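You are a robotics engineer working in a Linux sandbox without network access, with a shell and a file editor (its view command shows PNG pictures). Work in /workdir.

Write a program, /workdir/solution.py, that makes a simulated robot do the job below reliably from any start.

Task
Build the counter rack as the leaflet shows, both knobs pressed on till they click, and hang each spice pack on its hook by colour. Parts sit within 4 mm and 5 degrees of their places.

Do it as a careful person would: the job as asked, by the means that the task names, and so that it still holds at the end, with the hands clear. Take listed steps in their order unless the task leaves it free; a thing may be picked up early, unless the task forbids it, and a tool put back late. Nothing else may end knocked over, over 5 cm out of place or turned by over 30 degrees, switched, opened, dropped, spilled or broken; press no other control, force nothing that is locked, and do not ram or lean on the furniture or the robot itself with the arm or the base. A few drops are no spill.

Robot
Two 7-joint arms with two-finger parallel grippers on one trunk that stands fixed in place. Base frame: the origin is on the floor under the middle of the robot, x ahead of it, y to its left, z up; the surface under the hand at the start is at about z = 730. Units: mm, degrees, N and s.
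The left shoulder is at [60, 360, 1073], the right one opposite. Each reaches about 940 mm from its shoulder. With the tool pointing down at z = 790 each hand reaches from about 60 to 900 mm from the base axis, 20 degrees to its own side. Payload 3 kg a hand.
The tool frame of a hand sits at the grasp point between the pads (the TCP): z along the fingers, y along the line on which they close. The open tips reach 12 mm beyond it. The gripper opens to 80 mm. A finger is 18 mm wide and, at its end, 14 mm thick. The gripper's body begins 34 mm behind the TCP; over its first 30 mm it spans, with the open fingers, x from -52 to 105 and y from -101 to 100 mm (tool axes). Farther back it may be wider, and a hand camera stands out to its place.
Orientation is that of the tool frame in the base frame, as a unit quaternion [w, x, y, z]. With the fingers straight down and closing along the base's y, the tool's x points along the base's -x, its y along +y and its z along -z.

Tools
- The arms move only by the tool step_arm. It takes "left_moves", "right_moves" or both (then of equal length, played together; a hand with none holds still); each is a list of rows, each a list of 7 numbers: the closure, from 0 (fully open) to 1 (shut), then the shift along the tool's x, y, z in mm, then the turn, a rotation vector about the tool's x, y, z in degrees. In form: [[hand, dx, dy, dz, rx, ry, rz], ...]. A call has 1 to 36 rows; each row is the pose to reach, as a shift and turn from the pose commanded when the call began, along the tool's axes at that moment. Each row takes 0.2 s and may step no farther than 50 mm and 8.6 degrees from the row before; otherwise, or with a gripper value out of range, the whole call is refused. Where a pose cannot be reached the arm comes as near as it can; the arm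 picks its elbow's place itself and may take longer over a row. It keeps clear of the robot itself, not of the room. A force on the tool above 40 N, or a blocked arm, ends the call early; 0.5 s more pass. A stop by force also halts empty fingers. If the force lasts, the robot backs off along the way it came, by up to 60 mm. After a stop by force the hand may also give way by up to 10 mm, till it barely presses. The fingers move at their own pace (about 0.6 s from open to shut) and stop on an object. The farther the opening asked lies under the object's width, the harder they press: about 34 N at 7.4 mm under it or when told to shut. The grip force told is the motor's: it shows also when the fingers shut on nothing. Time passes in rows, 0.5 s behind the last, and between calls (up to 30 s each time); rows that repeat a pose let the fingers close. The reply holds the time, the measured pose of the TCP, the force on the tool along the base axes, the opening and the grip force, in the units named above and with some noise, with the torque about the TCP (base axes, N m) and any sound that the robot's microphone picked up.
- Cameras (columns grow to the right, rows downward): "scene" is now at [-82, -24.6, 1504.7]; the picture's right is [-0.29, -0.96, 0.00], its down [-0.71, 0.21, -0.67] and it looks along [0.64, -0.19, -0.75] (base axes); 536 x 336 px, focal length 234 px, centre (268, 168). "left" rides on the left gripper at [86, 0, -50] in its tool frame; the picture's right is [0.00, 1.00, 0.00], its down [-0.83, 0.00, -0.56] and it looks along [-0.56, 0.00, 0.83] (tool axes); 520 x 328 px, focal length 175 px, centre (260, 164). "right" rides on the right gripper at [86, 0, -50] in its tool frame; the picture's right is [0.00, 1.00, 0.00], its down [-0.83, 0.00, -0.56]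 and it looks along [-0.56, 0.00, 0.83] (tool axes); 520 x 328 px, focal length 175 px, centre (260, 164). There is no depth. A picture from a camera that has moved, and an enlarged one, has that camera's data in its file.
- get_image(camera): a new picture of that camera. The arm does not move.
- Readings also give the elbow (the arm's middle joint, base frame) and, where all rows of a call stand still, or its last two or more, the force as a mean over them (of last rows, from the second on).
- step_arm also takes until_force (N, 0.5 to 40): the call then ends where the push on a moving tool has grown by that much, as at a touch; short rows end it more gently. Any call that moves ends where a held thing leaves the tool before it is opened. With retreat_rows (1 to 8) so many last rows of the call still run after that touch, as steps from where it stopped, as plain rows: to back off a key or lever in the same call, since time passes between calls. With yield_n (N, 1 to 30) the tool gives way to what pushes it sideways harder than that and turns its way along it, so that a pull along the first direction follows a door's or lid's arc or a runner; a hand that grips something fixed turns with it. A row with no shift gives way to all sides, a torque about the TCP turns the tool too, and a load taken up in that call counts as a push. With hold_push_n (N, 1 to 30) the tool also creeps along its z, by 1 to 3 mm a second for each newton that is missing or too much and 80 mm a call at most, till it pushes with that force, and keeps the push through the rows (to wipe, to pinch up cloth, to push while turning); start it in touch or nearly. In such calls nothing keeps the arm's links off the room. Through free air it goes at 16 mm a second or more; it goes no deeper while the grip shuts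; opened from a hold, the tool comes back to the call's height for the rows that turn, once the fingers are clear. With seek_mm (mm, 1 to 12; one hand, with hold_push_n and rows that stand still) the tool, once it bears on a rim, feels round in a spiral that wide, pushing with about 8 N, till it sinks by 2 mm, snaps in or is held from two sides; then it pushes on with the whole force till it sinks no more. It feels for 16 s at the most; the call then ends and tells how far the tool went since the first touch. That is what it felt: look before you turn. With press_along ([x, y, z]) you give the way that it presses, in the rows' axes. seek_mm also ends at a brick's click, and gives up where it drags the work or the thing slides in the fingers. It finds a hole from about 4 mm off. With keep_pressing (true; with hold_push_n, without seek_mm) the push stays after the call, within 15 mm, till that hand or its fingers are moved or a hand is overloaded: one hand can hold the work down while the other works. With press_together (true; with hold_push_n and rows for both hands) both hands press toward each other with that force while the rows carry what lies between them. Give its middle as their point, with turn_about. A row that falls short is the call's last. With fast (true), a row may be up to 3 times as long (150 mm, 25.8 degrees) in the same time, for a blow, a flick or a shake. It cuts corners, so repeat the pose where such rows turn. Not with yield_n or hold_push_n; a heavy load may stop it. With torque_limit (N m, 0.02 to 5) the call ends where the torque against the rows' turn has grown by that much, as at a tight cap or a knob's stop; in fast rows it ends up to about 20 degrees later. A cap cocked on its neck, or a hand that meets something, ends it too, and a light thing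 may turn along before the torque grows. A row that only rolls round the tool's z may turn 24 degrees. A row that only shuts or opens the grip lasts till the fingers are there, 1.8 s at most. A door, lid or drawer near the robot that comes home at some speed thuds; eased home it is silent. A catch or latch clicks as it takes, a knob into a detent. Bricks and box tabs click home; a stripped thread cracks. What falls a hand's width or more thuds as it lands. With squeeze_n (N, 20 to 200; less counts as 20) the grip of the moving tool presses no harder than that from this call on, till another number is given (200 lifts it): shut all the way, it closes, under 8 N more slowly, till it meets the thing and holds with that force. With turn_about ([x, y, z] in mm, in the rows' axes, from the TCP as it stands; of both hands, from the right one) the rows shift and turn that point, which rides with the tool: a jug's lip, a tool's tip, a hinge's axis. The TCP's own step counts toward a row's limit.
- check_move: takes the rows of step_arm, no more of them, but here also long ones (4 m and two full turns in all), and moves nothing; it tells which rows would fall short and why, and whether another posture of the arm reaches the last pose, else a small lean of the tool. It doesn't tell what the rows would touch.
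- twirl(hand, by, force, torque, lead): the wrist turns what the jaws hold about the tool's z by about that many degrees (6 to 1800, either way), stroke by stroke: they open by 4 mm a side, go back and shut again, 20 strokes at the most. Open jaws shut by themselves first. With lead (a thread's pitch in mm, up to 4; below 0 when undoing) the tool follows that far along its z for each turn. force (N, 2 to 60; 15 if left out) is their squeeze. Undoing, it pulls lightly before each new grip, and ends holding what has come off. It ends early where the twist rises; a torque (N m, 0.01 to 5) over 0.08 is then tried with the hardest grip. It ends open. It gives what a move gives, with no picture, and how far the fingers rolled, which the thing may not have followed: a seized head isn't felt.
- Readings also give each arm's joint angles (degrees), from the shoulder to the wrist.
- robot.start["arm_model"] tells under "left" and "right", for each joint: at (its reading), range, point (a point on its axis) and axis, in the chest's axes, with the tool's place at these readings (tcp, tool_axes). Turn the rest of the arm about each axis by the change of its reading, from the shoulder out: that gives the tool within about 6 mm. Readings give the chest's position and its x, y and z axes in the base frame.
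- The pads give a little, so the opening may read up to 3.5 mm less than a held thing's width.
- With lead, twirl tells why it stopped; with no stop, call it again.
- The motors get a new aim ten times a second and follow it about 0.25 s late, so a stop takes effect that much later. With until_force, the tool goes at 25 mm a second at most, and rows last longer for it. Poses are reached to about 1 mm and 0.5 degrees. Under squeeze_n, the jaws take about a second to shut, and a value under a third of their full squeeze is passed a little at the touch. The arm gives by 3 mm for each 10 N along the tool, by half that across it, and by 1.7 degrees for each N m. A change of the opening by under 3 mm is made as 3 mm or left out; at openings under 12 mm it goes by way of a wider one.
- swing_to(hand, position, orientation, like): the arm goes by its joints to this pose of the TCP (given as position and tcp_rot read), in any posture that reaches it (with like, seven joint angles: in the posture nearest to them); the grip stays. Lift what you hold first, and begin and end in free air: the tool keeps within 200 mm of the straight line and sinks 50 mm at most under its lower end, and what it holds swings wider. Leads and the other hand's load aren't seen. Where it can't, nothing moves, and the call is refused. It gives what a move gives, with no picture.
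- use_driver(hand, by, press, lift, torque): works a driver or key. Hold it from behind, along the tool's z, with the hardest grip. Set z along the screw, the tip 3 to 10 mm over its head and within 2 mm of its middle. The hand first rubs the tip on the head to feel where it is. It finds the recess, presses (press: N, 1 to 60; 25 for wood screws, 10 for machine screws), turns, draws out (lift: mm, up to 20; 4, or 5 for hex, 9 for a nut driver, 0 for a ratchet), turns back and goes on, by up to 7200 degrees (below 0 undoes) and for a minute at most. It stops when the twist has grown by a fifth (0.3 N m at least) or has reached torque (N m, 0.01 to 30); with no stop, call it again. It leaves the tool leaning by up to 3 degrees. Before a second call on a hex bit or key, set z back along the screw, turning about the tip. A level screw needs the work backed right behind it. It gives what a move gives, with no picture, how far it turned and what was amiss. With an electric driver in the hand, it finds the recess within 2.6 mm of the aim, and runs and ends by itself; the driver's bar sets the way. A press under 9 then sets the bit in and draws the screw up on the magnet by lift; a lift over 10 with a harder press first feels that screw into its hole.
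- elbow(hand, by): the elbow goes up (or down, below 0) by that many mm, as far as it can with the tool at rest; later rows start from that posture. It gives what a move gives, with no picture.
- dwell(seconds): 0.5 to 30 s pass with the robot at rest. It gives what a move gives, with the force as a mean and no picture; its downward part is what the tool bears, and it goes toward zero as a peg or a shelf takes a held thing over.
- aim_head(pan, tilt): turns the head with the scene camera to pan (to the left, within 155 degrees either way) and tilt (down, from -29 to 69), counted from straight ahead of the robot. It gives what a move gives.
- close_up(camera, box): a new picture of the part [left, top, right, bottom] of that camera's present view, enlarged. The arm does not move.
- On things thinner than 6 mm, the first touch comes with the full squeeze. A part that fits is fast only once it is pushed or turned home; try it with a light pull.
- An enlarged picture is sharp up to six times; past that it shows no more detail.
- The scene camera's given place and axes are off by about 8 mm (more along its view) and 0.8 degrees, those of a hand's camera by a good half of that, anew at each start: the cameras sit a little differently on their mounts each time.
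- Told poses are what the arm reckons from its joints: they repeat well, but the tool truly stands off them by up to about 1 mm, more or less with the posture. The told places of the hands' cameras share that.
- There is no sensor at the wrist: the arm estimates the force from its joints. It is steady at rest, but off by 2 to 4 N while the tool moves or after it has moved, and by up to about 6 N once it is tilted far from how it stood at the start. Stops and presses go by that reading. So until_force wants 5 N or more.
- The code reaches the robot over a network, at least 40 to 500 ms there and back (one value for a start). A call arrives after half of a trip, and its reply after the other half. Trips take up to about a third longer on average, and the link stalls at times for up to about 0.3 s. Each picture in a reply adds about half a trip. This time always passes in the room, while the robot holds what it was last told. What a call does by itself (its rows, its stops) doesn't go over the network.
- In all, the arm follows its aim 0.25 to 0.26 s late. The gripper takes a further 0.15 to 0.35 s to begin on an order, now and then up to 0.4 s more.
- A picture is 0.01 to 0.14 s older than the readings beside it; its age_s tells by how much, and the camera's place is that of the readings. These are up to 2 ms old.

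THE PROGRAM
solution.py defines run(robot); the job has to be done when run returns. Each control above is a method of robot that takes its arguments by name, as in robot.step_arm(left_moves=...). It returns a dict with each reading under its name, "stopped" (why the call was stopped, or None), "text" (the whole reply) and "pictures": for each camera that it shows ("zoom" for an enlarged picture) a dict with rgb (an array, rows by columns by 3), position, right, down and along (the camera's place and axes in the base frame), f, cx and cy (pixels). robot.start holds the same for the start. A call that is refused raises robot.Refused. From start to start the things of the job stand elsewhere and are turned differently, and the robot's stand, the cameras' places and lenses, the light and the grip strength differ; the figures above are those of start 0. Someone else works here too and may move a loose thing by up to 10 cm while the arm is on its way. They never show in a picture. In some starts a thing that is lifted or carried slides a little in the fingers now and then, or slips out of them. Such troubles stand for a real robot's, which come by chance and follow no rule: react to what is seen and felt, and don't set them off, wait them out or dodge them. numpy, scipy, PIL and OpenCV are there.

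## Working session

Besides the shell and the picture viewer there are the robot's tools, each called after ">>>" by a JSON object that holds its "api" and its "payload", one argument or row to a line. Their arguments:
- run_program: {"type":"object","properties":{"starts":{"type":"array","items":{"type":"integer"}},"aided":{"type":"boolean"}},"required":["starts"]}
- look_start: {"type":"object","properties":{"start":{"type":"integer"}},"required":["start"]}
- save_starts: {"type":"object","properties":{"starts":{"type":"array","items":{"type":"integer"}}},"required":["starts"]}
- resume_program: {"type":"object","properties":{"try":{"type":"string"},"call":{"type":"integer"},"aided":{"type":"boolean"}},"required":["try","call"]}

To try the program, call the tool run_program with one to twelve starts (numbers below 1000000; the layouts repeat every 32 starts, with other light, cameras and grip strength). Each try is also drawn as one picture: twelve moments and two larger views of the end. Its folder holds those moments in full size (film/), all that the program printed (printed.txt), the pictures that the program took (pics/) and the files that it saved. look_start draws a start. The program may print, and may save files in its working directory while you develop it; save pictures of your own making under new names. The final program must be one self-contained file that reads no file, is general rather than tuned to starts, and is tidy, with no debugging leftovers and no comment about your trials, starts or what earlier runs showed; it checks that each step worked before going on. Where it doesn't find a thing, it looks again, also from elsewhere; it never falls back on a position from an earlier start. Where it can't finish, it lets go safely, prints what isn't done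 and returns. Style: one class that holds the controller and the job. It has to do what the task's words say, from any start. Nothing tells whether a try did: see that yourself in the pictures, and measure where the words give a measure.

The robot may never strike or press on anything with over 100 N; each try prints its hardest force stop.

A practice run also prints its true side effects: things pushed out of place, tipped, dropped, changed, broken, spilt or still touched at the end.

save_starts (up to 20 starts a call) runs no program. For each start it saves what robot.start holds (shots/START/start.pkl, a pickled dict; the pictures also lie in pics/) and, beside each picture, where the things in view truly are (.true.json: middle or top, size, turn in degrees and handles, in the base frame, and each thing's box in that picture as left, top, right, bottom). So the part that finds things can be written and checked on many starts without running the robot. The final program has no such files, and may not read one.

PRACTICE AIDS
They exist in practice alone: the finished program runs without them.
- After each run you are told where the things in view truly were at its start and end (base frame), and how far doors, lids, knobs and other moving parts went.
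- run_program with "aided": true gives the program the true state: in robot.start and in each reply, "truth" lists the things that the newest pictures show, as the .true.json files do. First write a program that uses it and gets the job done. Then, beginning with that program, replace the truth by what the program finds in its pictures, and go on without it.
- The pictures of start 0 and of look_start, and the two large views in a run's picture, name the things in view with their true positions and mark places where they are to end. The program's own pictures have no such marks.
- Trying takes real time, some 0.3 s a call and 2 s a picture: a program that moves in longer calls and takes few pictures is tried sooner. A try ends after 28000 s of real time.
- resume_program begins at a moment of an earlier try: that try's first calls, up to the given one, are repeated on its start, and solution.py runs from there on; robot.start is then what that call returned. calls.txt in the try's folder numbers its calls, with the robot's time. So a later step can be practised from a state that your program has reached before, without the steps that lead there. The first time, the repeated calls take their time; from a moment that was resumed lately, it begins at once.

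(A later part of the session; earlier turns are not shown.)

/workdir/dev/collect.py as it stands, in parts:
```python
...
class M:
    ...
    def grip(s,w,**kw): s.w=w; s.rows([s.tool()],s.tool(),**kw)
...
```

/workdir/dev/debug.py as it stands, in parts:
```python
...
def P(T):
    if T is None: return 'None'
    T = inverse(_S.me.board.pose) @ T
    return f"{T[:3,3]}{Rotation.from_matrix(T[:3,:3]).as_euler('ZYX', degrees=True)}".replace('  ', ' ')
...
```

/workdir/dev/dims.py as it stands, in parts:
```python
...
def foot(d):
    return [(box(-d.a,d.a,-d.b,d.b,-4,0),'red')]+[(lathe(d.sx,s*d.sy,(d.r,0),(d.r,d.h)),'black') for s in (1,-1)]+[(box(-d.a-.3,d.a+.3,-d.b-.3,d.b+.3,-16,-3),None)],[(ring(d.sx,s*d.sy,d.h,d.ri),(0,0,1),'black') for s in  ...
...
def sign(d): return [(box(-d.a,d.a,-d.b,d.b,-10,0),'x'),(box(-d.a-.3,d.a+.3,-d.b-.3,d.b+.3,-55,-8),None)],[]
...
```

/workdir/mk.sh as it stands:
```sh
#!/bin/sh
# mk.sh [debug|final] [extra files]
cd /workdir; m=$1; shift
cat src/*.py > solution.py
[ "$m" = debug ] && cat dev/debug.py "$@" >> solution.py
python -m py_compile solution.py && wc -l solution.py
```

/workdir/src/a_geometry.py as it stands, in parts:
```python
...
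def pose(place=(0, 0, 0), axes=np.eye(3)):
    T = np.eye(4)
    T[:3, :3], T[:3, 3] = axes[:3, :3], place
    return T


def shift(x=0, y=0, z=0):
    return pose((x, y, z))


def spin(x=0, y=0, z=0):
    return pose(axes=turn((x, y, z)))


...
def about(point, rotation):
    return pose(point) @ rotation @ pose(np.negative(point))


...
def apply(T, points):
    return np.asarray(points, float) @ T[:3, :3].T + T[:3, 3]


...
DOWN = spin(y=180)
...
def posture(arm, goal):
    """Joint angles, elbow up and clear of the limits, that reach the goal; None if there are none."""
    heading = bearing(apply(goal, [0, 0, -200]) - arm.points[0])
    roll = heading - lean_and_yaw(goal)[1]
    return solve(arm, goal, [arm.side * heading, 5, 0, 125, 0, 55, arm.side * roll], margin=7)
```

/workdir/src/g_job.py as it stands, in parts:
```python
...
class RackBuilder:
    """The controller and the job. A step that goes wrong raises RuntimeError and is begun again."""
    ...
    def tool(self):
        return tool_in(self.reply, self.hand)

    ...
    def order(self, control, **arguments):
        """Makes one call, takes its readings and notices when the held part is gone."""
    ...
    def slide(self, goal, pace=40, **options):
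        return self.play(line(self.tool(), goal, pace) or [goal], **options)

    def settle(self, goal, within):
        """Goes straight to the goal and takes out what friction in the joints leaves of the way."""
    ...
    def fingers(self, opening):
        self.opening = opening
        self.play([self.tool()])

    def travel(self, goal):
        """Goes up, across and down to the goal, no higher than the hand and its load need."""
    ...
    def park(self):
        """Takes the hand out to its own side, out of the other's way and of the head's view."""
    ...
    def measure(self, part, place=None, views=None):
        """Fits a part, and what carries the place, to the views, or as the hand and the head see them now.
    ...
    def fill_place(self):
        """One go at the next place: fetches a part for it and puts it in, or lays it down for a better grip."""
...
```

```bash
cd /workdir && ls runs/016_start7/state_* | sort -t_ -k3 -n | tr '\n' ' '; grep -E "=====|offset" runs/016_start7/log.txt | tail -42 | cut -c1-130; sed -n 1,75p src/f_plan.py
```

```text
runs/016_start7/state_27.pkl runs/016_start7/state_94.pkl runs/016_start7/state_124.pkl runs/016_start7/state_150.pkl runs/016_start7/state_176.pkl runs/016_start7/state_205.pkl runs/016_start7/state_287.pkl runs/016_start7/state_315.pkl runs/016_start7/state_348.pkl runs/016_start7/state_375.pkl runs/016_start7/state_405.pkl runs/016_start7/state_436.pkl runs/016_start7/state_460.pkl runs/016_start7/state_486.pkl runs/016_start7/state_510.pkl runs/016_start7/state_535.pkl   77 c27 ===== draw_out_sign
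 315 c94 ===== left post
 366 c124   offset left post 0.10 [-0.  -0.1 -0.4 -0.   0.1  0.2]
 366 c124 ===== right post
 410 c150   offset right post 0.18 [-0.7  0.  -0.3 -0.1  0.3 -0.1]
 410 c150 ===== rail
 460 c176   offset rail 0.21 [ 0.8 -0.2 -0.4 -0.  -0.  -0.3]
 460 c176 ===== left knob
 526 c205   offset left knob 0.33 [-0.9 -0.7 -0.6  0.   1.3 -0.2]
 526 c205 ===== right knob
 695 c287   offset right knob 0.23 [ 0.  -0.5 -0.8 -0.2  0.3  0.5]
 695 c287 ===== hook 1
 747 c315   offset hook 1 0.30 [ 0.   0.9  0.5  1.5  0.1 -0.2]
 747 c315 ===== hook 2
 808 c348   offset hook 2 0.17 [ 0.1 -0.4 -0.4  0.1 -0.8 -0.4]
 808 c348 ===== hook 3
 857 c375   offset hook 3 0.39 [ 0.4 -0.5 -0.8 -1.3 -0.9  1.1]
 857 c375 ===== hook 4
 916 c405   offset hook 4 0.18 [ 0.7  0.1 -0.2 -0.  -0.7 -0.1]
 916 c405 ===== green pack
 967 c429   offset green pack 0.84 [-3.1  0.9 -2.1  0.2  1.1  0.1]
 978 c436   offset green pack 0.84 [-3.2  0.6 -1.8  0.6  1.1 -0.5]
 978 c436 ===== yellow pack
1022 c460   offset yellow pack 0.59 [ 2.2 -0.5 -1.4 -0.  -0.8  0.7]
1022 c460 ===== red pack
1067 c486   offset red pack 0.47 [ 1.8 -0.5 -0.7  0.3 -1.   0.9]
1067 c486 ===== blue pack
1114 c510   offset blue pack 0.75 [-2.8  0.9 -1.5 -0.1  1.   0.3]
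1114 c510 ===== sign
1168 c535   offset sign 0.67 [-1.4 -0.1 -2.3  0.  -1.1 -0.1]
1168 c535 ===== review
1188 c543   offset left knob 0.55 [-0.6 -1.  -1.9 -1.5  0.7 -0.1]
1188 c543   offset right knob 0.36 [-0.  -0.2 -1.4  0.6  0.7  0.2]
1188 c543   offset green pack 0.44 [-1.2  0.7  0.1  0.7  2.  -0.4]
1188 c543   offset yellow pack 1.10 [ 3.9 -1.4 -3.8 -0.  -1.4  1.3]
1188 c543   offset red pack 0.47 [ 1.9 -0.1  0.1 -0.3 -1.2 -0.3]
1189 c543   offset blue pack 0.62 [-2.4  0.1 -1.2 -0.3  0.7  0. ]
1189 c543   offset sign 0.83 [-1.7  0.1 -1.2 -0.1 -4.2 -0.2]
# ---------------------------------------------------------------- room for the hand

DETOUR = 200


def line(start, goal, pace):
    """Poses along the straight way to the goal."""
    distance, twist = gap(start, goal)
    count = int(np.ceil(max(distance / pace, twist / min(8, pace)) - 1e-3))
    six = np.r_[apply(inverse(start), goal[:3, 3]), turn_of(inverse(start) @ goal)]
    return [start @ nudge(six * k / count) for k in range(1, count + 1)]


def sweep(arm, start, goal, pace):
    """Poses along the way on which the joints go evenly from one posture to the other."""
    count = np.abs(goal - start).max() / 10
    while True:
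        poses = [chain(arm, joints)[0] for joints in np.linspace(start, goal, int(count) + 2)]
        excess = (np.array([gap(a, b) for a, b in zip(poses, poses[1:])]) / (pace, 8)).max()
        if excess <= 1:
            return poses[1:]
        count = (len(poses) - 1) * excess


def station(mount, spot, yaw, pitch, height):
    """The tool pose from which the hand's camera, at this height over the spot, sees it clear of the fingers."""
    tool = spin(z=yaw) @ spin(y=pitch) @ DOWN
    camera = tool @ mount @ spin(x=-7)
    return pose(spot + camera[:3, 2] * height / camera[2, 2] - camera[:3, 3], tool)


def hand_boxes(opening):
    """The lower and upper corners of boxes round the hand, in the tool's frame: fingers, palm, the rest."""
    fingers = [[(-x, s * (opening / 2 + inner), top), (x, s * (opening / 2 + outer), tip)] for s in SIDES
               for x, inner, outer, top, tip in ((9, 0, 15, -7, 12), (10, 5, 21, -16, -7), (11, 10, 27, -36, -16))]
    palm = [[(-19, -101, -64), (19, 101, -34)], [(-32, -104, -104), (32, 104, -64)]]
    plug = [[(-53, -20, -90), (-25, 20, -42)]]
    camera = [[(70, -22, -85), (106, 22, -47)], [(20, -10, -100), (80, 10, -60)]]
    wrist = [[(-55, -55, -300), (55, 55, -100)], [(-90, -90, -265), (90, 90, -150)]]
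    return np.sort(np.array(fingers + palm + plug + camera + wrist, float), axis=1)


def room(tool, opening, points, floor):
    """How far the hand stays from the points and from the floor, counted up to 25 mm."""
    low, high = hand_boxes(opening).transpose(1, 0, 2)
    local = apply(inverse(tool), points[points @ tool[:3, 2] < tool[:3, 3] @ tool[:3, 2] + 37])
    local = np.float32(local[np.maximum(np.abs(local[:, 0]), np.abs(local[:, 1])) < 130].T.copy())
    beside = np.maximum(np.float32(low)[..., None] - local, local - np.float32(high)[..., None]).max(1)
    above = tool[2, 3] + np.minimum(low * tool[2, :3], high * tool[2, :3]).sum(1) - floor
    gaps = np.minimum(beside.min(1, initial=99), above)
    return min(25, gaps[:6].min(), (gaps[6:].min() - 1) * 0.6)


def pinched(model, place, width):
    """Whether a part that has this pose in the tool's frame lies between the pads."""
    x, y, z = apply(place, model.cloud).T
    return np.any((np.abs(x) < 9) & (np.abs(y) > width / 2 - 2) & (np.abs(z - 2.5) < 8))


def tilt(tool):
    return angle(tool[:3, 2], -UP)


def lowest(model, place):
    return apply(place, model.corners)[:, 2].min()


def nearest(kind, place, other):
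    """Of the poses that the part's symmetry makes equal to `place`, the one most like the other."""
    R = place[:3, :3].T @ other[:3, :3]
    return place @ spin(z=round(bearing([R[0, 0] + R[1, 1], R[1, 0] - R[0, 1]]) / kind.symmetry) * kind.symmetry)


def equals(kind, place):
    """Poses that the part's symmetry makes equal to `place`; a round part's first has its y level."""
```

```bash
cd /workdir && cat > dev/x_lean.py <<'EOF'
RESUME = '/workdir/runs/016_start7/state_510.pkl'
def _build(s):
    def T(tag, full=False):
        r = s.robot.get_image(camera='scene'); t = r['truth']
        t = sorted(t, key=lambda x: (x['name'][-4:], -x.get('centre', [0, 0])[1]))
        print(tag, *[f"{x['name'][-4:][0]} {x['centre'][0]-498:.0f},{x['centre'][2]:.0f} t{x.get('tilt')};" for x in t if x['name'][-4:] in ('sign', 'rail', 'hook', 'pack', 'foot', 'post')])
    s.park(); T('start', True)
    F = s.foot.pose
    s.opening = 0
    for y, drag in ((96, 0), (32, 2)):
        at = F @ shift(27, y, 195 + 12) @ DOWN
        s.travel(shift(z=8) @ at); s.slide(shift(z=-5) @ at, 1, until_force=5)
        if drag: s.slide(shift(x=drag, z=-1) @ s.tool(), 1)
        s.slide(shift(z=10) @ s.tool(), 1)
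    s.park(); T('pressed')
    # push a pack along its rod toward the rail
    for y, to in ((-32, 2), (-96, 6)):
        s.opening = 12
        at = F @ shift(-6, y + 19 * np.sign(y), 193) @ spin(z=90) @ DOWN
        if posture(s.arms['right'], at) is None: at = at @ spin(z=180)
        s.travel(shift(z=25) @ at); s.slide(at, 3); s.fingers(0)
        s.slide(shift(z=5) @ at, 1); s.slide(shift(x=to + 6, z=5) @ at, 1); s.slide(shift(x=to + 6, z=2) @ at, 1); s.fingers(10); s.slide(shift(z=25) @ s.tool(), 5)
    s.park(); T('moved')
    s.opening = 0
    for extra in (4,):
        for y in (140, -140):
            at = F @ shift(27.5 - 10 - 9, y, 190 + 10) @ DOWN
            s.travel(shift(x=-12) @ at); s.slide(shift(x=extra) @ at, 2); s.slide(shift(x=-12) @ at, 2)
        s.park(); T(f'pushed {extra}')
    s.order('dwell', seconds=30); T('dwell')
RackBuilder.build = _build
EOF
./mk.sh debug dev/x_lean.py
```

```text
1894 solution.py
```

>>> {"api": "resume_program", "payload": {
  "try": "016_start7",
  "call": 510,
  "aided": true
}}

```text
start 7: the program ran to its end; ended at 897 s after 40 calls; force stops 1, the hardest at 40 N; side effects: none; picture: runs/019_start7/film.png
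truly, at the start (base frame, mm): rack post middle [570.0, -65.0, 833.0], turned -90.0 degrees; rack post middle [570.0, -495.0, 833.0], turned -90.0 degrees; hook rail middle [376.0, -287.0, 761.0], turned 85.0 degrees; display hook middle [481.0, -55.0, 756.0], turned -90.0 degrees; pepper pack middle [410.0, -520.0, 802.0], turned -90.0 degrees; display hook middle [396.0, 0.0, 756.0], turned -90.0 degrees; turmeric pack middle [500.0, -520.0, 802.0], turned -90.0 degrees; display hook middle [507.0, 31.0, 745.0], turned 111.0 degrees; chilli pack middle [410.0, -608.0, 802.0], turned -90.0 degrees; display hook middle [432.0, 74.0, 745.0], turned -88.0 degrees; cinnamon pack middle [500.0, -608.0, 802.0], turned -90.0 degrees; card sign middle [605.0, -280.0, 767.0], turned -90.0 degrees; rack foot middle [498.0, -280.0, 763.0], turned -90.0 degrees; counter rack work board middle [455.0, -280.0, 753.0], turned -90.0 degrees; counter rack leaflet middle [784.0, -285.0, 863.0], turned -85.0 degrees; kitchen scale tare button middle [614.0, 345.0, 779.0], slid to -0.0 (shut 0.0, open 2.0)
truly, at the end (base frame, mm): rack post middle [525.0, -140.0, 837.0], turned 38.0 degrees; rack post middle [525.0, -420.0, 837.0], turned 29.0 degrees; hook rail middle [525.0, -281.0, 921.0], turned -90.0 degrees; display hook middle [495.0, -185.0, 918.0], turned -90.0 degrees; pepper pack middle [493.0, -185.0, 871.0], turned -90.0 degrees; display hook middle [495.0, -249.0, 918.0], turned -90.0 degrees; turmeric pack middle [493.0, -249.0, 871.0], turned -90.0 degrees; display hook middle [495.0, -312.0, 918.0], turned -90.0 degrees; chilli pack middle [499.0, -312.0, 872.0], turned -89.0 degrees; display hook middle [494.0, -376.0, 918.0], turned -90.0 degrees; cinnamon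 pack middle [506.0, -376.0, 873.0], turned -88.0 degrees; card sign middle [605.0, -438.0, 767.0], turned -90.0 degrees; label card middle [600.0, 705.0, 761.0], its own corners [[565.0, 736.0, 760.0], [584.0, 661.0, 760.0], [635.0, 673.0, 760.0], [616.0, 749.0, 760.0]], 100% lying open
truly, parts that move: kitchen scale tare button slides from 0 (shut) to 2 (open) mm: -0 at the start, -0 to -0 on the way, -0 at the end
start h -4,918 t7; h -4,918 t7; h -5,918 t7; h -5,918 t7; p -5,871 t1; p -6,871 t1; p -6,871 t1; p -5,871 t1; p 27,838 t1; p 26,838 t1; r 26,921 t2; s 107,767 t0;
pressed h -4,918 t7; h -5,918 t7; h -5,918 t7; h -5,918 t7; p -6,871 t1; p -6,871 t1; p -7,871 t1; p -6,871 t1; p 27,838 t1; p 26,838 t1; r 25,921 t2; s 107,767 t0;
moved h -4,918 t7; h -5,918 t7; h -5,918 t7; h -5,918 t7; p -6,871 t1; p -7,871 t1; p 0,872 t1; p 6,872 t1; p 27,838 t1; p 26,838 t1; r 25,921 t2; s 107,767 t0;
pushed 4 h -3,918 t6; h -3,918 t6; h -3,918 t6; h -4,918 t6; p -5,871 t1; p -5,871 t1; p 1,872 t1; p 8,873 t1; p 27,837 t0; p 27,837 t0; r 27,921 t2; s 107,767 t0;
dwell h -3,918 t6; h -3,918 t6; h -3,918 t6; h -4,918 t6; p -5,871 t1; p -5,871 t1; p 1,872 t1; p 8,873 t1; p 27,837 t0; p 27,837 t0; r 27,921 t2; s 107,767 t0;
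1880s cpu 3
```

```bash
cd /workdir && cat runs/019_start7/log.txt | cut -c1-220; cat runs/018_start7/log.txt | cut -c1-200; tail -32 runs/019_start7/calls.txt | cut -c1-150
```

```text
1701 c4     step_arm  stopped in row 11 (right hand): the force on the tool changed by as mu  [0.4, -0.4, 0.7] [ 27.5  95.1 207.3] y-0 l[0. 0.]
1717 c7     step_arm  stopped in row 13 (right hand): the force on the tool changed by as mu  [0.4, 0.2, 0.7] [ 28.   32.2 207.3] y0 l[ 0. -0.]
1748 c13   grip 1.8 [0.3, 0.2, 0.9] [ -0.  -6.   4. 149.   0.  37. -86.]
1776 c21   grip 1.8 [1.0, -1.1, -0.1] [ -3.  -6.  -2. 149.  -0.  37. -94.]
519 801.5 s step_arm
520 804.1 s step_arm
521 808.5 s step_arm
522 808.6 s get_image
523 813.9 s step_arm
524 816.3 s step_arm
525 817.4 s step_arm
526 819.2 s step_arm
527 821.6 s step_arm
528 822.8 s step_arm
529 824.1 s step_arm
530 825.7 s step_arm
531 827.9 s step_arm
532 830.3 s step_arm
533 831.6 s step_arm
534 833.2 s step_arm
535 836.4 s step_arm
536 837.7 s step_arm
537 838.9 s step_arm
538 840.5 s step_arm
539 845.1 s step_arm
540 845.3 s get_image
541 850.2 s step_arm
542 852.6 s step_arm
543 855.0 s step_arm
544 858.0 s step_arm
545 860.2 s step_arm
546 862.6 s step_arm
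547 866.0 s step_arm
548 866.2 s get_image
549 896.9 s dwell
550 897.0 s get_image
```

```bash
cd /workdir && cat > dev/x_lean.py <<'EOF'
RESUME = '/workdir/runs/016_start7/state_510.pkl'
def _build(s):
    def T(tag):
        s.order('dwell', seconds=2)
        t = s.robot.get_image(camera='right')['truth']
        t = sorted(t, key=lambda x: (x['name'][-4:], -x.get('centre', [0, 0])[1]))
        print(tag, *[f"{x['name'][-4:][0]} {x['centre'][0]-498:.0f},{x['centre'][2]:.0f} t{x.get('tilt')};" for x in t if x['name'][-4:] in ('sign', 'rail')], end=' | ')
    s.fill_place(); T('placed')
    place = s.places[-1]; part = place.part; grip = s.grip.tool
    seat = s.seat(place); print(P(seat))
    home = pose(apply(s.foot.pose, (34.5, 0, 180)), seat)
    for dx, lean in ((0, 0), (-1, 0), (-2, 0), (-3, 0), (1, -2), (0, -2), (-1, -2), (-2, -2), (-3, -2), (1, -8), (0, 8), (2, 0), (4, 0)):
        s.measure(part, place); s.settle(pose(part.pose[:3, 3] * (1, 0, 0) + home[:3, 3] * (0, 1, 1), home) @ grip, 1); s.fingers(0)
        goal = shift(x=dx) @ about(home[:3, 3], spin(y=lean)) @ home @ grip
        s.settle(shift(z=1.5) @ goal, 0.3); s.slide(shift(z=-3) @ goal, 1, until_force=6); s.fingers(10); s.slide(shift(z=22) @ s.tool(), 12)
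        T(f'{dx} {lean}')
RackBuilder.build = _build
EOF
./mk.sh debug dev/x_lean.py
```

```text
1880 solution.py
```

>>> {"api": "resume_program", "payload": {
  "try": "016_start7",
  "call": 510,
  "aided": true
}}

```text
start 7: the program ran to its end; ended at 850 s after 48 calls; force stops 0; side effects: rack sign is still touched; picture: runs/020_start7/film.png
truly, at the start (base frame, mm): rack post middle [570.0, -65.0, 833.0], turned -90.0 degrees; rack post middle [570.0, -495.0, 833.0], turned -90.0 degrees; hook rail middle [376.0, -287.0, 761.0], turned 85.0 degrees; display hook middle [481.0, -55.0, 756.0], turned -90.0 degrees; pepper pack middle [410.0, -520.0, 802.0], turned -90.0 degrees; display hook middle [396.0, 0.0, 756.0], turned -90.0 degrees; turmeric pack middle [500.0, -520.0, 802.0], turned -90.0 degrees; display hook middle [507.0, 31.0, 745.0], turned 111.0 degrees; chilli pack middle [410.0, -608.0, 802.0], turned -90.0 degrees; display hook middle [432.0, 74.0, 745.0], turned -88.0 degrees; cinnamon pack middle [500.0, -608.0, 802.0], turned -90.0 degrees; card sign middle [605.0, -280.0, 767.0], turned -90.0 degrees; rack foot middle [498.0, -280.0, 763.0], turned -90.0 degrees; counter rack work board middle [455.0, -280.0, 753.0], turned -90.0 degrees; counter rack leaflet middle [784.0, -285.0, 863.0], turned -85.0 degrees; kitchen scale tare button middle [614.0, 345.0, 779.0], slid to -0.0 (shut 0.0, open 2.0)
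truly, at the end (base frame, mm): rack post middle [525.0, -140.0, 837.0], turned 38.0 degrees; rack post middle [524.0, -420.0, 837.0], turned 29.0 degrees; hook rail middle [525.0, -281.0, 921.0], turned -90.0 degrees; display hook middle [495.0, -185.0, 919.0], turned -90.0 degrees; pepper pack middle [493.0, -185.0, 871.0], turned -90.0 degrees; display hook middle [494.0, -249.0, 919.0], turned -90.0 degrees; turmeric pack middle [493.0, -250.0, 871.0], turned -90.0 degrees; display hook middle [494.0, -312.0, 919.0], turned -90.0 degrees; chilli pack middle [493.0, -313.0, 871.0], turned -90.0 degrees; display hook middle [494.0, -376.0, 919.0], turned -90.0 degrees; cinnamon pack middle [494.0, -377.0, 872.0], turned -90.0 degrees; card sign middle [531.0, -281.0, 947.0], turned 90.0 degrees; post knob middle [524.0, -140.0, 930.0], turned 63.0 degrees; post knob middle [523.0, -420.0, 930.0], turned 93.0 degrees; rack foot middle [498.0, -280.0, 763.0], turned -90.0 degrees; counter rack work board middle [455.0, -280.0, 753.0], turned -90.0 degrees
truly, parts that move: kitchen scale tare button slides from 0 (shut) to 2 (open) mm: -0 at the start, -0 to -0 on the way, -0 at the end
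placed r 25,921 t2; s 32,948 t5; | [ 37.3 -0.2 179.6][0. 0. 0.]
0 0 r 25,921 t2; s 32,948 t4; | Traceback (most recent call last):
  File "solution.py", line 1861, in run
    try: s.build()
         ~~~~~~~^^
  File "solution.py", line 1876, in _build
    s.measure(part, place); s.settle(pose(part.pose[:3, 3] * (1, 0, 0) + home[:3, 3] * (0, 1, 1), home) @ grip, 1); s.fingers(0)
                            ~~~~~~~~^^^^^^^^^^^^^^^^^^^^^^^^^^^^^^^^^^^^^^^^^^^^^^^^^^^^^^^^^^^^^^^^^^^^^^^^^^^^^^
  File "solution.py", line 1156, in settle
    raise RuntimeError('the hand met something')
RuntimeError: the hand met something

168s cpu 6
```

```bash
cd /workdir && cat runs/020_start7/log.txt | cut -c1-200; grep -n "one_sided" src/*.py; cat src/d_search.py
```

```text
   3 c1 ===== sign
  18 c6   search sign 0.66 [ 106.2 -158.3  -1.2][-179.8  -0.5  0.1]
  18 c6 locate d001 sign
  19 c6 plan seat 95 0.3s right w 2 [ 106.9 -243.2   53. ] y-90 l[-0.  1.] 20 43 -> [ 37.3  84.8 233.6] y90 l[0. 0.] 12 16
  35 c10   measure d002 0.86 [] 2 free [ 0.9 -1.   0.   0.3 -1.4  0.2] base 
  43 c13   grip 1.6 [-0.1, 0.5, -0.9] [  2.  32. -18. 122.  21.  28.  58.]
  71 c17   measure d003 0.87 [86, 86, 60] 2 hand [ 3.6  0.6 -2.6 -0.1 -1.3 -0.2] base [-3.6 -0.8  0.4  0.1 -0.3 -0. ]
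  80 c21   measure d004 0.87 [86, 86, 87] 2 hand [-0.3  0.   0.3 -0.3  0.1 -0.1] base [-3.7 -0.8  0.5 -0.  -0.1 -0.1]
 106 c26   press True 10.0 from [-0.5 -0.1 24.8] to [ 1.3  1.1 -0.3] [0.5, -1.4, 11.0]
 117 c30   measure d005 0.82 [] 2 free [-2.1 -0.2 -1.7 -0.5 -2.2 -0.1] base [-3.4  0.4  0.2  0.   0.1 -0.1]
 117 c30   offset sign 0.71 [-1.4  0.  -2.5  0.  -2.3 -0.3]
 125 c33   measure d006 0.86 [] 2 free [-1.3 -0.6 -1.2  0.  -1.2 -0.1] base [-3.5  0.1  0.5  0.2 -0.2 -0. ]
 131 c35   grip 1.6 [0.5, -1.4, 0.0] [ 23.   0.  -3. 134.  -2.  46. -69.]
 149 c40     step_arm  stopped in row 5 (right hand): the force on the tool changed by as muc  [-0.2, 0.1, -0.1] [ 34.8  88.1 231.6] y90 l[-2. -0.]
 163 c45   measure d007 0.86 [] 2 free [ 0.5 -0.7  0.1 -0.1 -0.2 -0.2] base [-3.6  0.   0.9  0.  -0.2 -0.1]
 168 c46     step_arm  stopped in row 2 (right hand): the force on the tool changed by as muc  [0.8, -1.1, 2.7] [ 36.6  87.9 247.1] y90 l[-1. -1.]
src/b_shapes.py:59:def shape(pieces, holes=(), one_sided=False):
src/b_shapes.py:82:               radius=length(corners - middle).max(), one_sided=one_sided)
src/d_search.py:200:        if in_front or not thing.shape.one_sided:
src/d_search.py:233:                     if misfit(place[None], probes, 5)[0] + astray(place[None])[0] < 0.47 + 0.15 * model.one_sided)
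src/e_kit.py:97:SIGN = kind_of(shape([('green', block(2, 200, 45, 55)), ('cream', block(2, 200, 0, 45))], one_sided=True),
# ---------------------------------------------------------------- searching by colour

FAINT, CLEAR, SURE = 0.3, 0.5, 0.72
USUAL_TINT = 0.12, -0.26


def hues(view):
    """Redness and blueness of each pixel, whatever its brightness."""
    red, green, blue = np.log(view.image + 6).transpose(2, 0, 1)
    return red - green, blue - green


def board_tint(view, rack):
    """The hues of the bare board, which stand for the camera's colour cast."""
    pixels = project(view, apply(rack, box(range(-220, 130, 8), range(-440, 440, 8), [0])))[0].astype(int)
    column, row = pixels[((pixels >= 0) & (pixels < view.size)).all(1)].T
    redness, blueness = (hue[row, column] for hue in hues(view))
    return np.median(redness[redness < 0.35]), np.median(blueness[redness < 0.35])


def paints_in(view, tint):
    """For each paint of the kit, the pixels that may show it."""
    red, blue = (hue - cast for hue, cast in zip(hues(view), tint))
    plain = (np.abs(red + 0.01) < 0.08) & (np.abs(blue) < 0.11)
    weight, value = np.float32(plain) + 1e-3, view.image.max(2) + 6
    light = value * cv2.blur(weight, (81, 81)) / cv2.blur(value * weight, (81, 81))
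    grey = (np.abs(red + 0.125) < 0.08) & (np.abs(blue - 0.22) < 0.115)
    return dict(red=(red + 0.5 * blue > 0.3) & (red > 0.28),
                green=(red < -0.17) & (blue < 0.06),
                yellow=(blue < -0.4) & (red < 0.14),
                blue=(red < -0.23) & (blue > 0.3),
                wood=(np.abs(red - 0.15) < 0.11) & (np.abs(blue + 0.27) < 0.15),
                white=grey & (light > 0.72),
                black=grey & (light < 0.72) | (light < 0.5),
                cream=plain | grey,
                film=(~plain | (light < 0.65)) & (red > -0.2))


def red_patches(view, height):
    """The middles of the large red patches that would lie within reach at this height, the largest first."""
    _, _, sizes, pixels = cv2.connectedComponentsWithStats(cv2.erode(np.uint8(view.paints['red']), np.ones((5, 5))))
    eye, ways = view.pose[:3, 3], rays(view, pixels)
    spots = eye + ways * ((height - eye[2]) / np.minimum(ways[:, 2], -0.01))[:, None]
    return [spots[k] for k in np.argsort(-sizes[:, 4]) if k and sizes[k, 4] > 40 and length(spots[k, :2]) < 1100][:5]


def shadow(view, solids, place):
    """The pixels that these convex pieces cover."""
    mask = np.zeros(view.image.shape[:2], np.uint8)
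    for piece in solids:
        pixels, depths = project(view, apply(place, piece.corners))
        if depths.min() > 5:
            cv2.fillConvexPoly(mask, cv2.convexHull(np.int32(pixels.clip(-9999, 9999).round())), 1)
    return cv2.dilate(mask, np.ones((5, 5))) > 0


def colour_probe(model, view, known):
    """What `misfit` needs to match a model's marks with the paint that the known bodies don't account for."""
    paints, layers = np.unique(model.paints, return_inverse=True)
    blind = np.zeros(view.image.shape[:2], bool)
    for thing in view.cover:
        blind |= shadow(view, thing.shape.solids, thing.pose)
    masks = [view.paints[paint] & ~blind for paint in paints]
    for thing in known:
        blind |= shadow(view, thing.shape.solids, thing.pose)
        for paint, mask in zip(paints, masks):
            alike = [piece for piece in thing.shape.solids if paint == piece.paint or 'film' in (paint, piece.paint)]
            mask &= ~shadow(view, alike, thing.pose)
    return Bag(view=view, points=model.marks, layers=layers, masks=masks, maps=distances(masks),
               ceiling=np.pad(np.where(blind, 0.5, 1), 1, constant_values=0.5))


def crowding(model, probes, zone):
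    """Gives the function that tells, for many poses, how much of the picture round them has the model's main paint."""
    def density(probe):
        span = int(5 * model.radius * probe.view.f / length(zone.middle - probe.view.pose[:3, 3])) + 1
        return np.pad(cv2.blur(np.float32(probe.masks[probe.layers[0]]), (span, span)), 1)

    def crowded(places):
        middles, shares = (places @ np.r_[model.middle, 1])[:, :3], []
        for probe, share in zip(probes, densities):
            column, row = padded_pixels(probe.view, middles)
            shares.append(share[row, column])
        return np.mean(shares, axis=0)

    densities = [density(probe) for probe in probes]
    return crowded


def padded_pixels(view, points):
    """Columns and rows of points in a map with a border."""
    return (project(view, points)[0] + 1.5).clip(0, view.size + 1).astype(int).T


def edge_probe(thing, frame, view, hulls):
    """What `misfit` needs to match a body's present outline, fixed in the frame, with edges that run its way."""
    line = outline(thing, view, hulls, spacing=9)
    return Bag(view=view, points=apply(inverse(frame) @ thing.pose, line.points), layers=direction(*line.normals.T),
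               maps=edge_maps(view), ceiling=np.pad(np.ones(view.image.shape[:2]), 1, constant_values=0.5))


def misfit(places, probes, reach):
    """For each of many poses, how far the probes' points lie from what they seek: 0 on it, 1 out of reach."""
    costs = []
    for probe in probes:
        view = probe.view
        seen = np.float32(inverse(view.pose) @ places)[:, :3].reshape(-1, 4)
        seen = (seen[:, :3] @ np.float32(probe.points.T) + seen[:, 3:]).reshape(len(places), 3, -1)
        scale = seen[:, 2].clip(10) / view.f
        column, row = ((seen[:, k] / scale + view.centre[k] + 1.5).clip(0, view.size[k] + 1).astype(int)
                       for k in (0, 1))
        costs.append(np.minimum(probe.maps[probe.layers, row, column] * scale / reach, probe.ceiling[row, column]))
    return np.hstack(costs).mean(1)


def nudges(sixes):
    T = np.tile(np.eye(4), (len(sixes), 1, 1))
    T[:, :3, :3], T[:, :3, 3] = Rotation.from_rotvec(sixes[:, 3:], degrees=True).as_matrix(), sixes[:, :3]
    return T


def climb(places, cost, pivot, steps, trials, dice):
    """Improves each pose by random steps about a pivot given in its own frame; gives the poses and their costs."""
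    for _ in range(4):
        sixes = dice.normal(size=(trials, 6)) * steps * (dice.random((trials, 6)) < 0.6)
        sixes[0] = 0
        tried = places[:, None] @ (pivot @ nudges(sixes) @ inverse(pivot))
        costs = cost(tried.reshape(-1, 4, 4)).reshape(len(places), trials)
        places = tried[np.arange(len(places)), costs.argmin(1)]
    return places, costs.min(1)


def distinct(kind, places, costs, count):
    """The best of the poses, leaving out those that are much like a better one."""
    keys = np.c_[(places @ np.r_[kind.shape.middle, 1])[:, :3] / (6 + kind.shape.radius / 5),
                 places[:, :3, 2] * 2.5, places[:, :3, 0] * 2.5 * (kind.symmetry == 360)]
    left, chosen = np.argsort(costs), []
    while len(left) and len(chosen) < count:
        chosen.append(left[0])
        left = left[length(keys[left] - keys[left[0]]) > 1]
    return places[chosen]


def guesses(kind, probe, zone, dice, count=4000):
    """Random poses on the floor of the zone that put some mark of the part on a pixel of its main paint."""
    model, eye = kind.shape, probe.view.pose[:3, 3]
    mask = probe.masks[probe.layers[0]]
    row, column = np.nonzero(mask)
    ways = unit(rays(probe.view, np.c_[column, row]))
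    odds = length(np.cross(ways, zone.middle - eye)) < zone.radius + model.radius
    if odds.sum() < 8:
        return np.zeros((0, 4, 4))
    odds = odds / (cv2.blur(np.float32(mask), (41, 41))[row, column] + 0.1)
    ways = dice.choice(ways, count, p=odds / odds.sum())
    yaws = nudges(dice.uniform(-180, 180, (count, 6)) * [0, 0, 0, 0, 0, 1])
    leans = nudges(dice.normal(size=(count, 6)) * [0, 0, 0, 1, 1, 0] * dice.choice([0, 0, 10, 40], (count, 1)))
    places = yaws @ dice.choice(kind.lies, count) @ leans
    marks = places[:, :3, :3] @ model.marks.T
    mark = marks[np.arange(count), :, dice.integers(30, size=count)]
    height = zone.floor + dice.exponential(5, count) + mark[:, 2] - marks[:, 2].min(1)
    places[:, :3, 3] = eye + ways * ((height - eye[2]) / np.minimum(ways[:, 2], -0.01))[:, None] - mark
    return places


def strides(model, least):
    """The shifts and turns that move a model's points by about 1 mm, taking no lever as shorter than `least`."""
    spread = model.cloud.var(0)
    return np.r_[1, 1, 1, 57 / np.maximum(np.sqrt(spread.sum() - spread), least)]


def winnow(kind, places, cost, dice, free=1):
    """Narrows many rough poses down to a few good and unlike ones, changing them along the free axes."""
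    model = kind.shape
    far = 6 + model.radius / 5
    costs = cost(places, far)
    for reach, count in ((far, 100), (far / 2, 50), (3, 25), (1.5, 15)):
        steps = reach / 2 * strides(model, 2 * reach) * free
        places, costs = climb(distinct(kind, places, costs, count), lambda tried: cost(tried, reach),
                              pose(model.marks[:30].mean(0)), steps, 2000 // count, dice)
    return distinct(kind, places, costs, 5)


def spill(thing, probe):
    """How much of a body's main paint goes on beyond its outline, as it does round a false find."""
    pieces = [piece for piece in thing.shape.solids if piece.paint == thing.shape.paints[0]]
    halo = cv2.dilate(np.uint8(shadow(probe.view, pieces, thing.pose)), np.ones((11, 11))) > 0
    halo &= ~shadow(probe.view, thing.shape.solids, thing.pose)
    return probe.masks[probe.layers[0]][halo].sum() / (halo.sum() + 1)


def doubts(thing, probes, known):
    """What speaks against a find: wrong colours, more of its paint round it, too little seen, a place already taken."""
    marks, hulls = apply(thing.pose, thing.shape.marks), hulls_of(known)
    wrong, seen = [np.full(8, 0.5)], 0
    for probe in probes:
        view = probe.view
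        column, row = padded_pixels(view, marks)
        off = (probe.maps[probe.layers, row, column] - 1.0) * project(view, marks)[1] / view.f - 0.5
        in_front = apply(inverse(thing.pose), view.pose[:3, 3])[0] < -40
        if in_front or not thing.shape.one_sided:
            wrong.append((off / 3).clip(0, 1)[(probe.ceiling[row, column] == 1) | (np.abs(off) < 2)])
        seen += outline(thing, view, hulls).share
    taken = np.any([(marks[:30] @ hull.planes[:, :3].T + hull.planes[:, 3]).max(1) < -0.5 for hull in hulls], axis=0)
    return (np.concatenate(wrong).mean() + 0.6 * np.mean([spill(thing, probe) for probe in probes])
            + 0.6 * max(0, 0.9 - seen) + 1.5 * max(0, taken.mean() - 0.12))


def search(kind, views, known, zone, dice, hints=()):
    """The body of this kind that best explains what the views show in the zone, with its `score`."""
    model = kind.shape
    probes = [colour_probe(model, view, known) for view in views]
    crowded = crowding(model, probes, zone)

    def astray(places):
        lowest = (places[:, 2, :3] @ model.marks.T).min(1) + places[:, 2, 3] - zone.floor
        middles = places @ np.r_[model.middle, 1]
        away = (length(middles[:, :2] - zone.middle[:2]) > zone.radius) | (middles @ zone.behind > 0)
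        return away + (-lowest).clip(0) ** 2 / 2500 + (lowest - 18).clip(0, 40) / 500

    def cost(places, reach):
        return misfit(places, probes, reach) + astray(places) + 0.8 * crowded(places)

    def rated(place, roam):
        thing = body(model, place)
        if roam:
            align([thing], place @ pose(model.middle), 1.5 * strides(model, 6), views, known, dice)
        thing.score = fit(views, [thing], [loose(thing, (3, 6))], known, reaches=(6, 4, 3, 2))
        thing.score -= astray(thing.pose[None])[0] + doubts(thing, probes, known)
        return thing

    def best_of(places, roam=False):
        found.extend(rated(place, roam) for place in places
                     if misfit(place[None], probes, 5)[0] + astray(place[None])[0] < 0.47 + 0.15 * model.one_sided)
        return max(found, key=lambda thing: thing.score)

    found = [Bag(score=-1)]
    best = best_of(hints)
    if best.score < SURE:
        places = np.concatenate([guesses(kind, probe, zone, dice) for probe in probes])
        best = best_of(winnow(kind, places, cost, dice) if len(places) else [])
    if best.score > 0:
        best = best_of([best.pose @ twin for twin in kind.twins])
        best = best_of([best.pose] * 2, roam=True)
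    return best


def align(things, frame, doubt, views, others, dice, coarse=1):
    """Moves bodies together, within about three times `doubt` in the frame, to where most edges match them."""
    hulls = hulls_of([*others, *things])
    probes = [edge_probe(thing, frame, view, hulls) for thing, view in product(things, views)]
    probes = [probe for probe in probes if len(probe.points)]
    if not probes:
        return
    doubt = np.repeat(doubt, 6 // len(doubt))

    def cost(places):
        moves = inverse(frame) @ places
        sixes = np.c_[moves[:, :3, 3], 57 * moves[:, [2, 0, 1], [1, 2, 0]]]
        return misfit(places, probes, reach * coarse) + 0.012 * length(sixes / doubt)

    places, reach = frame @ nudges(dice.normal(size=(2000, 6)) * doubt * np.linspace(0, 2, 2000)[:, None]), 3
    costs = cost(places)
    for reach, count in ((3, 40), (2, 15), (1.2, 5)):
        places, costs = climb(places[np.argsort(costs)[:count]], cost, np.eye(4), doubt * reach / 12, 400 // count, dice)
    for thing in things:
        thing.pose = places[costs.argmin()] @ np.linalg.solve(frame, thing.pose)


def refit(thing, frame, doubt, bases, mouth, views, others, dice):
    """Fits a body that may have moved by `doubt` in the frame, and the bases round the mouth of its place."""
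    ghosts = [body(base.shape, base.pose) for base in bases]
    freedoms = [freedom([thing], doubt, frame)]
    if ghosts:
        freedoms.append(freedom(ghosts, (1.3, 0.15), mouth))
        align(ghosts, mouth, (1.5, 0.15), views, [*others, thing], dice)
        if ghosts[0].shape.radius < 100:
            freedoms.append(loose(ghosts[0], (0.5, 50 / ghosts[0].shape.radius)))
    align([thing], frame, doubt, views, others + ghosts, dice)
    share = fit(views, [thing, *ghosts], freedoms, others, reaches=(5, 4, 3, 2))
    return Bag(share=share, pose=thing.pose, base=ghosts[0].pose if ghosts else None)
```

View /workdir/runs/020_start7/d001_locate.jpg

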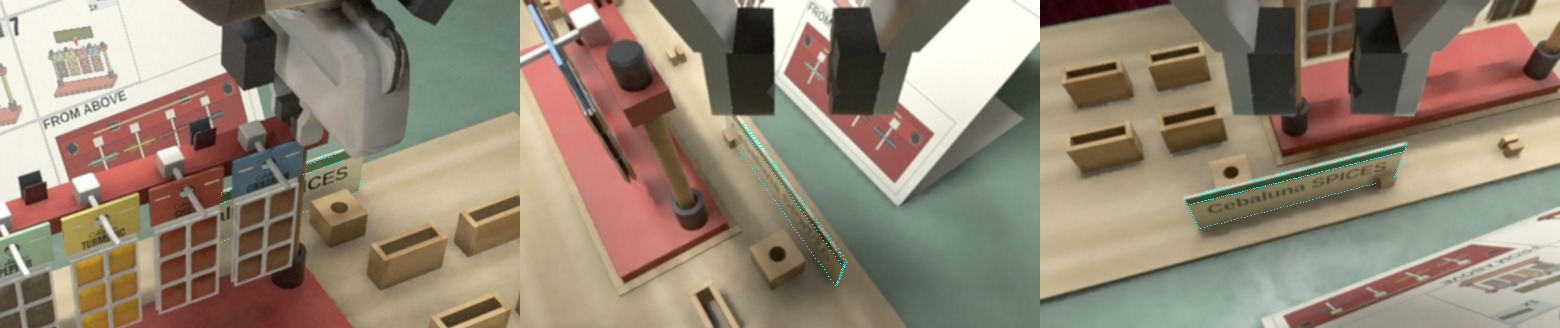

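```bash
cd /workdir && cat dev/off.py; cat dev/t17.py; sed -n 55,84p src/b_shapes.py; ls runs/020_start7/pics | head -30
```

```text
import glob,pickle,time,sys,os
os.environ.setdefault('OPENBLAS_NUM_THREADS','1')
for _f in sorted(glob.glob('/workdir/src/*.py')): exec(compile(open(_f).read(),_f,'exec'))
np.set_printoptions(precision=2,suppress=True,linewidth=170)
MOUNT0=pose([86,0,-50],np.array([[0,-.8285,-.56],[1,0,0],[0,-.56,.8285]]))
from functools import lru_cache
@lru_cache(None)
def hs(w): return Bag(solids=[solid('x',box(*b.T)) for b in hand_boxes(w)[:8]])
def mk(d,mount=MOUNT0):
    v=view_of(d['pic'],d['tool']@mount,[body(hs(round(d['w'])),d['tool'])]); v.tag=d['tag']; v.tool=d['tool']; v.d=d; return v
def draw(view,things,others=(),gam=0.7):
    im=np.uint8(255*(view.image.clip(0,255)/255)**gam)
    for k,t in enumerate(things):
        o=outline(t,view,hulls_of([*others,*things]),2)
        for p in o.pixels: x,y=np.round(p).astype(int); im[y,x]=[(0,255,255),(255,0,255),(0,255,0),(0,0,255)][k%4]
    return im
def mont(ims,path='/tmp/a.png',cols=3,rot=True,sc=1):
    from PIL import Image
    ims=[i[::-1,::-1] if rot else i for i in ims]
    h=max(i.shape[0] for i in ims);w=max(i.shape[1] for i in ims)
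    M=np.zeros((h*((len(ims)+cols-1)//cols),w*cols,3),np.uint8)
    for k,i in enumerate(ims): M[k//cols*h:k//cols*h+i.shape[0],k%cols*w:k%cols*w+i.shape[1]]=i if i.ndim==3 else i[...,None]
    if sc!=1: M=cv2.resize(M,None,fx=sc,fy=sc,interpolation=cv2.INTER_AREA if sc<1 else cv2.INTER_CUBIC)
    Image.fromarray(M).save(path)
def load(s):
    D=pickle.load(open(f'/workdir/data/c{s}.pkl','rb')); O=D[0]['O']
    V=[mk(d) for d in D if d['tag']=='cal']; foot=body(FOOT,pose(O+[2,-2,1]))
    m=freedom(V,(4,0.6))
    fit(V,[foot],[m,freedom([foot],(20,20,20,.1,.1,3))],reaches=(14,12,8,5,4,3,2,2))
    return D,O,foot,MOUNT0@m.moved,V
STARTS=(3,5,6,7,8,12,15)
KINDS=dict(zip(['foot','post','rail','knob','hook','sign','pepper','turmeric','chilli','cinnamon'],[FOOT,POST,RAIL,KNOB,HOOK,SIGN,*PACKS]))
MODELS={k:v.shape for k,v in KINDS.items()}; MODELS['board']=BOARD
def replay(path):
    D=Bag(**pickle.load(open(path,'rb'))); V=[]
    for d in D.views:
        rgb=cv2.imdecode(d['png'],1)
        v=view_of(dict(rgb=rgb,f=d['f'],cx=d['centre'][0]+.5,cy=d['centre'][1]+.5),d['pose'],[screen(c,p) for c,p in d['cover']],d['doubt'])
        v.camera=d['camera']; v.rgb=rgb; v.paints=paints_in(v,D.tints[v.camera]); V.append(v)
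    D.views=V; names=[n for n,p in D.bodies]; D.bodies=[body(MODELS[n],p) for n,p in D.bodies]
    for n,b in zip(names,D.bodies): b.name=n; b.kind=KINDS.get(n)
    D.board=[b for b in D.bodies if b.name=='board'][0]
    if hasattr(D,'zone'): D.zone.behind=inverse(D.board.pose@shift(x=150))[0]
    return D
def P(D,T):
    T=inverse(D.board.pose)@T
    return f"{T[:3,3].round(1)}{Rotation.from_matrix(T[:3,:3]).as_euler('ZYX',degrees=True).round(1)}"
def six(T): return np.r_[T[:3,3],turn_of(T)]
def show(D,things,others=None):
    return [draw(v,things,D.bodies if others is None else others)[::(1 if v.camera=='scene' else -1),::(1 if v.camera=='scene' else -1)] for v in D.views]
def restore(path):
    st=pickle.load(open(path,'rb')); s=RackBuilder.__new__(RackBuilder)
    s.dice=np.random.default_rng(1); s.arms=st['arms']; s.held=s.grip=None; s.main='right'
    s.foot=body(FOOT.shape,st['foot']); s.board=body(BOARD,st['board']); s.places=leaflet(s.foot)
    s.parts=[Bag(kind=p.kind,shape=p.kind.shape) for p in s.places]
    s.mounts,s.tints,s.hand,s.opening=(st[k] for k in ('mounts','tints','hand','opening'))
    for p,x in zip(s.parts,st['parts']): p.pose,p.last,p.tries=x
    for pl,k in zip(s.places,st['places']): pl.part=s.parts[k[0]] if k else None
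    return s
def TP(s,T):
    T=inverse(s.board.pose)@T; l,y=lean_and_yaw(T); return f"{T[:3,3].round(1)} y{y:.0f} l{l[:2].round()}"
def PL(s,p): return f'{p.cost:.0f} '+(f'{p.hand} w{p.grip.width} {TP(s,p.take.tool)} {p.take.opening} {p.take.cost:.0f} -> {TP(s,p.give.tool)} {p.give.opening} {p.give.cost:.0f}' if p.cost<np.inf else '')
from off import *
ims=[]
for f in sys.argv[1:]:
    D=replay('../runs/'+f+'.pkl'); k=KINDS[D.kind]
    t=search(k,D.views,D.bodies,D.zone,np.random.default_rng(0),[D.hint])
    pr=[colour_probe(k.shape,v,D.bodies) for v in D.views]
    print(f,D.kind,round(t.score,2),P(D,t.pose),P(D,D.hint),'sup',np.round([support(t,[v],D.bodies) for v in D.views],2),'dbt',round(doubts(t,pr,D.bodies),2),'spill',np.round([spill(t,p) for p in pr],2),'mis',np.round([misfit(t.pose[None],[p],3)[0] for p in pr],2))
    for v,p in zip(D.views,pr):
        im=draw(v,[t],D.bodies); m=p.masks[p.layers[0]]; im[m,1]=im[m,1]//2
        c,r=project(v,middle_of(t))[0].astype(int); c=np.clip(c,130,390); r=np.clip(r,130,198)
        ims.append(im[r-130:r+130,c-130:c+130])
mont(ims,cols=6,rot=False)
        distance = length(points[:, None] - points[chosen]).min(1)
    return chosen


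def shape(pieces, holes=(), one_sided=False):
    """A model of convex pieces (paint, points), the most telling paint first, and of holes (rim, outward normal).

    A one-sided model shows its paints only to the front.
    """
    solids = [solid(*piece) for piece in pieces]
    edges, faces = [s.edges for s in solids], [s.faces for s in solids]
    sharp = [(s.faces[:, 0, :3] * s.faces[:, 1, :3]).sum(1) < 0.5 for s in solids]
    for rim, normal in holes:
        edges.append(np.stack([rim, np.roll(rim, 1, 0)], 1))
        faces.append(np.tile(np.r_[normal, -rim[0] @ normal], (len(rim), 2, 1)))
        sharp.append(np.ones(len(rim), bool))
    skins = [skin(s) for s in solids]
    cloud = np.vstack(skins)
    paints = np.repeat([s.paint for s in solids], [len(s) for s in skins])
    main = np.count_nonzero(paints == paints[0])
    marks = spread_over(cloud[:main], 30)
    if main < len(cloud):
        marks += [main + k for k in spread_over(cloud[main:], 14)]
    corners = np.vstack([s.corners for s in solids])
    middle = (corners.min(0) + corners.max(0)) / 2
    return Bag(solids=solids, edges=np.vstack(edges), faces=np.vstack(faces), sharp=np.concatenate(sharp),
               cloud=cloud, marks=cloud[marks], paints=paints[marks], corners=corners, middle=middle,
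               radius=length(corners - middle).max(), one_sided=one_sided)


562_zoom.json
562_zoom.png
564_zoom.json
564_zoom.png
566_zoom.json
566_zoom.png
568_zoom.json
568_zoom.png
571_zoom.json
571_zoom.png
572_zoom.json
572_zoom.png
578_zoom.json
578_zoom.png
579_zoom.json
579_zoom.png
582_zoom.json
582_zoom.png
583_zoom.json
583_zoom.png
592_zoom.json
592_zoom.png
593_zoom.json
593_zoom.png
595_right.json
595_right.png
596_zoom.json
596_zoom.png
597_zoom.json
597_zoom.png
```

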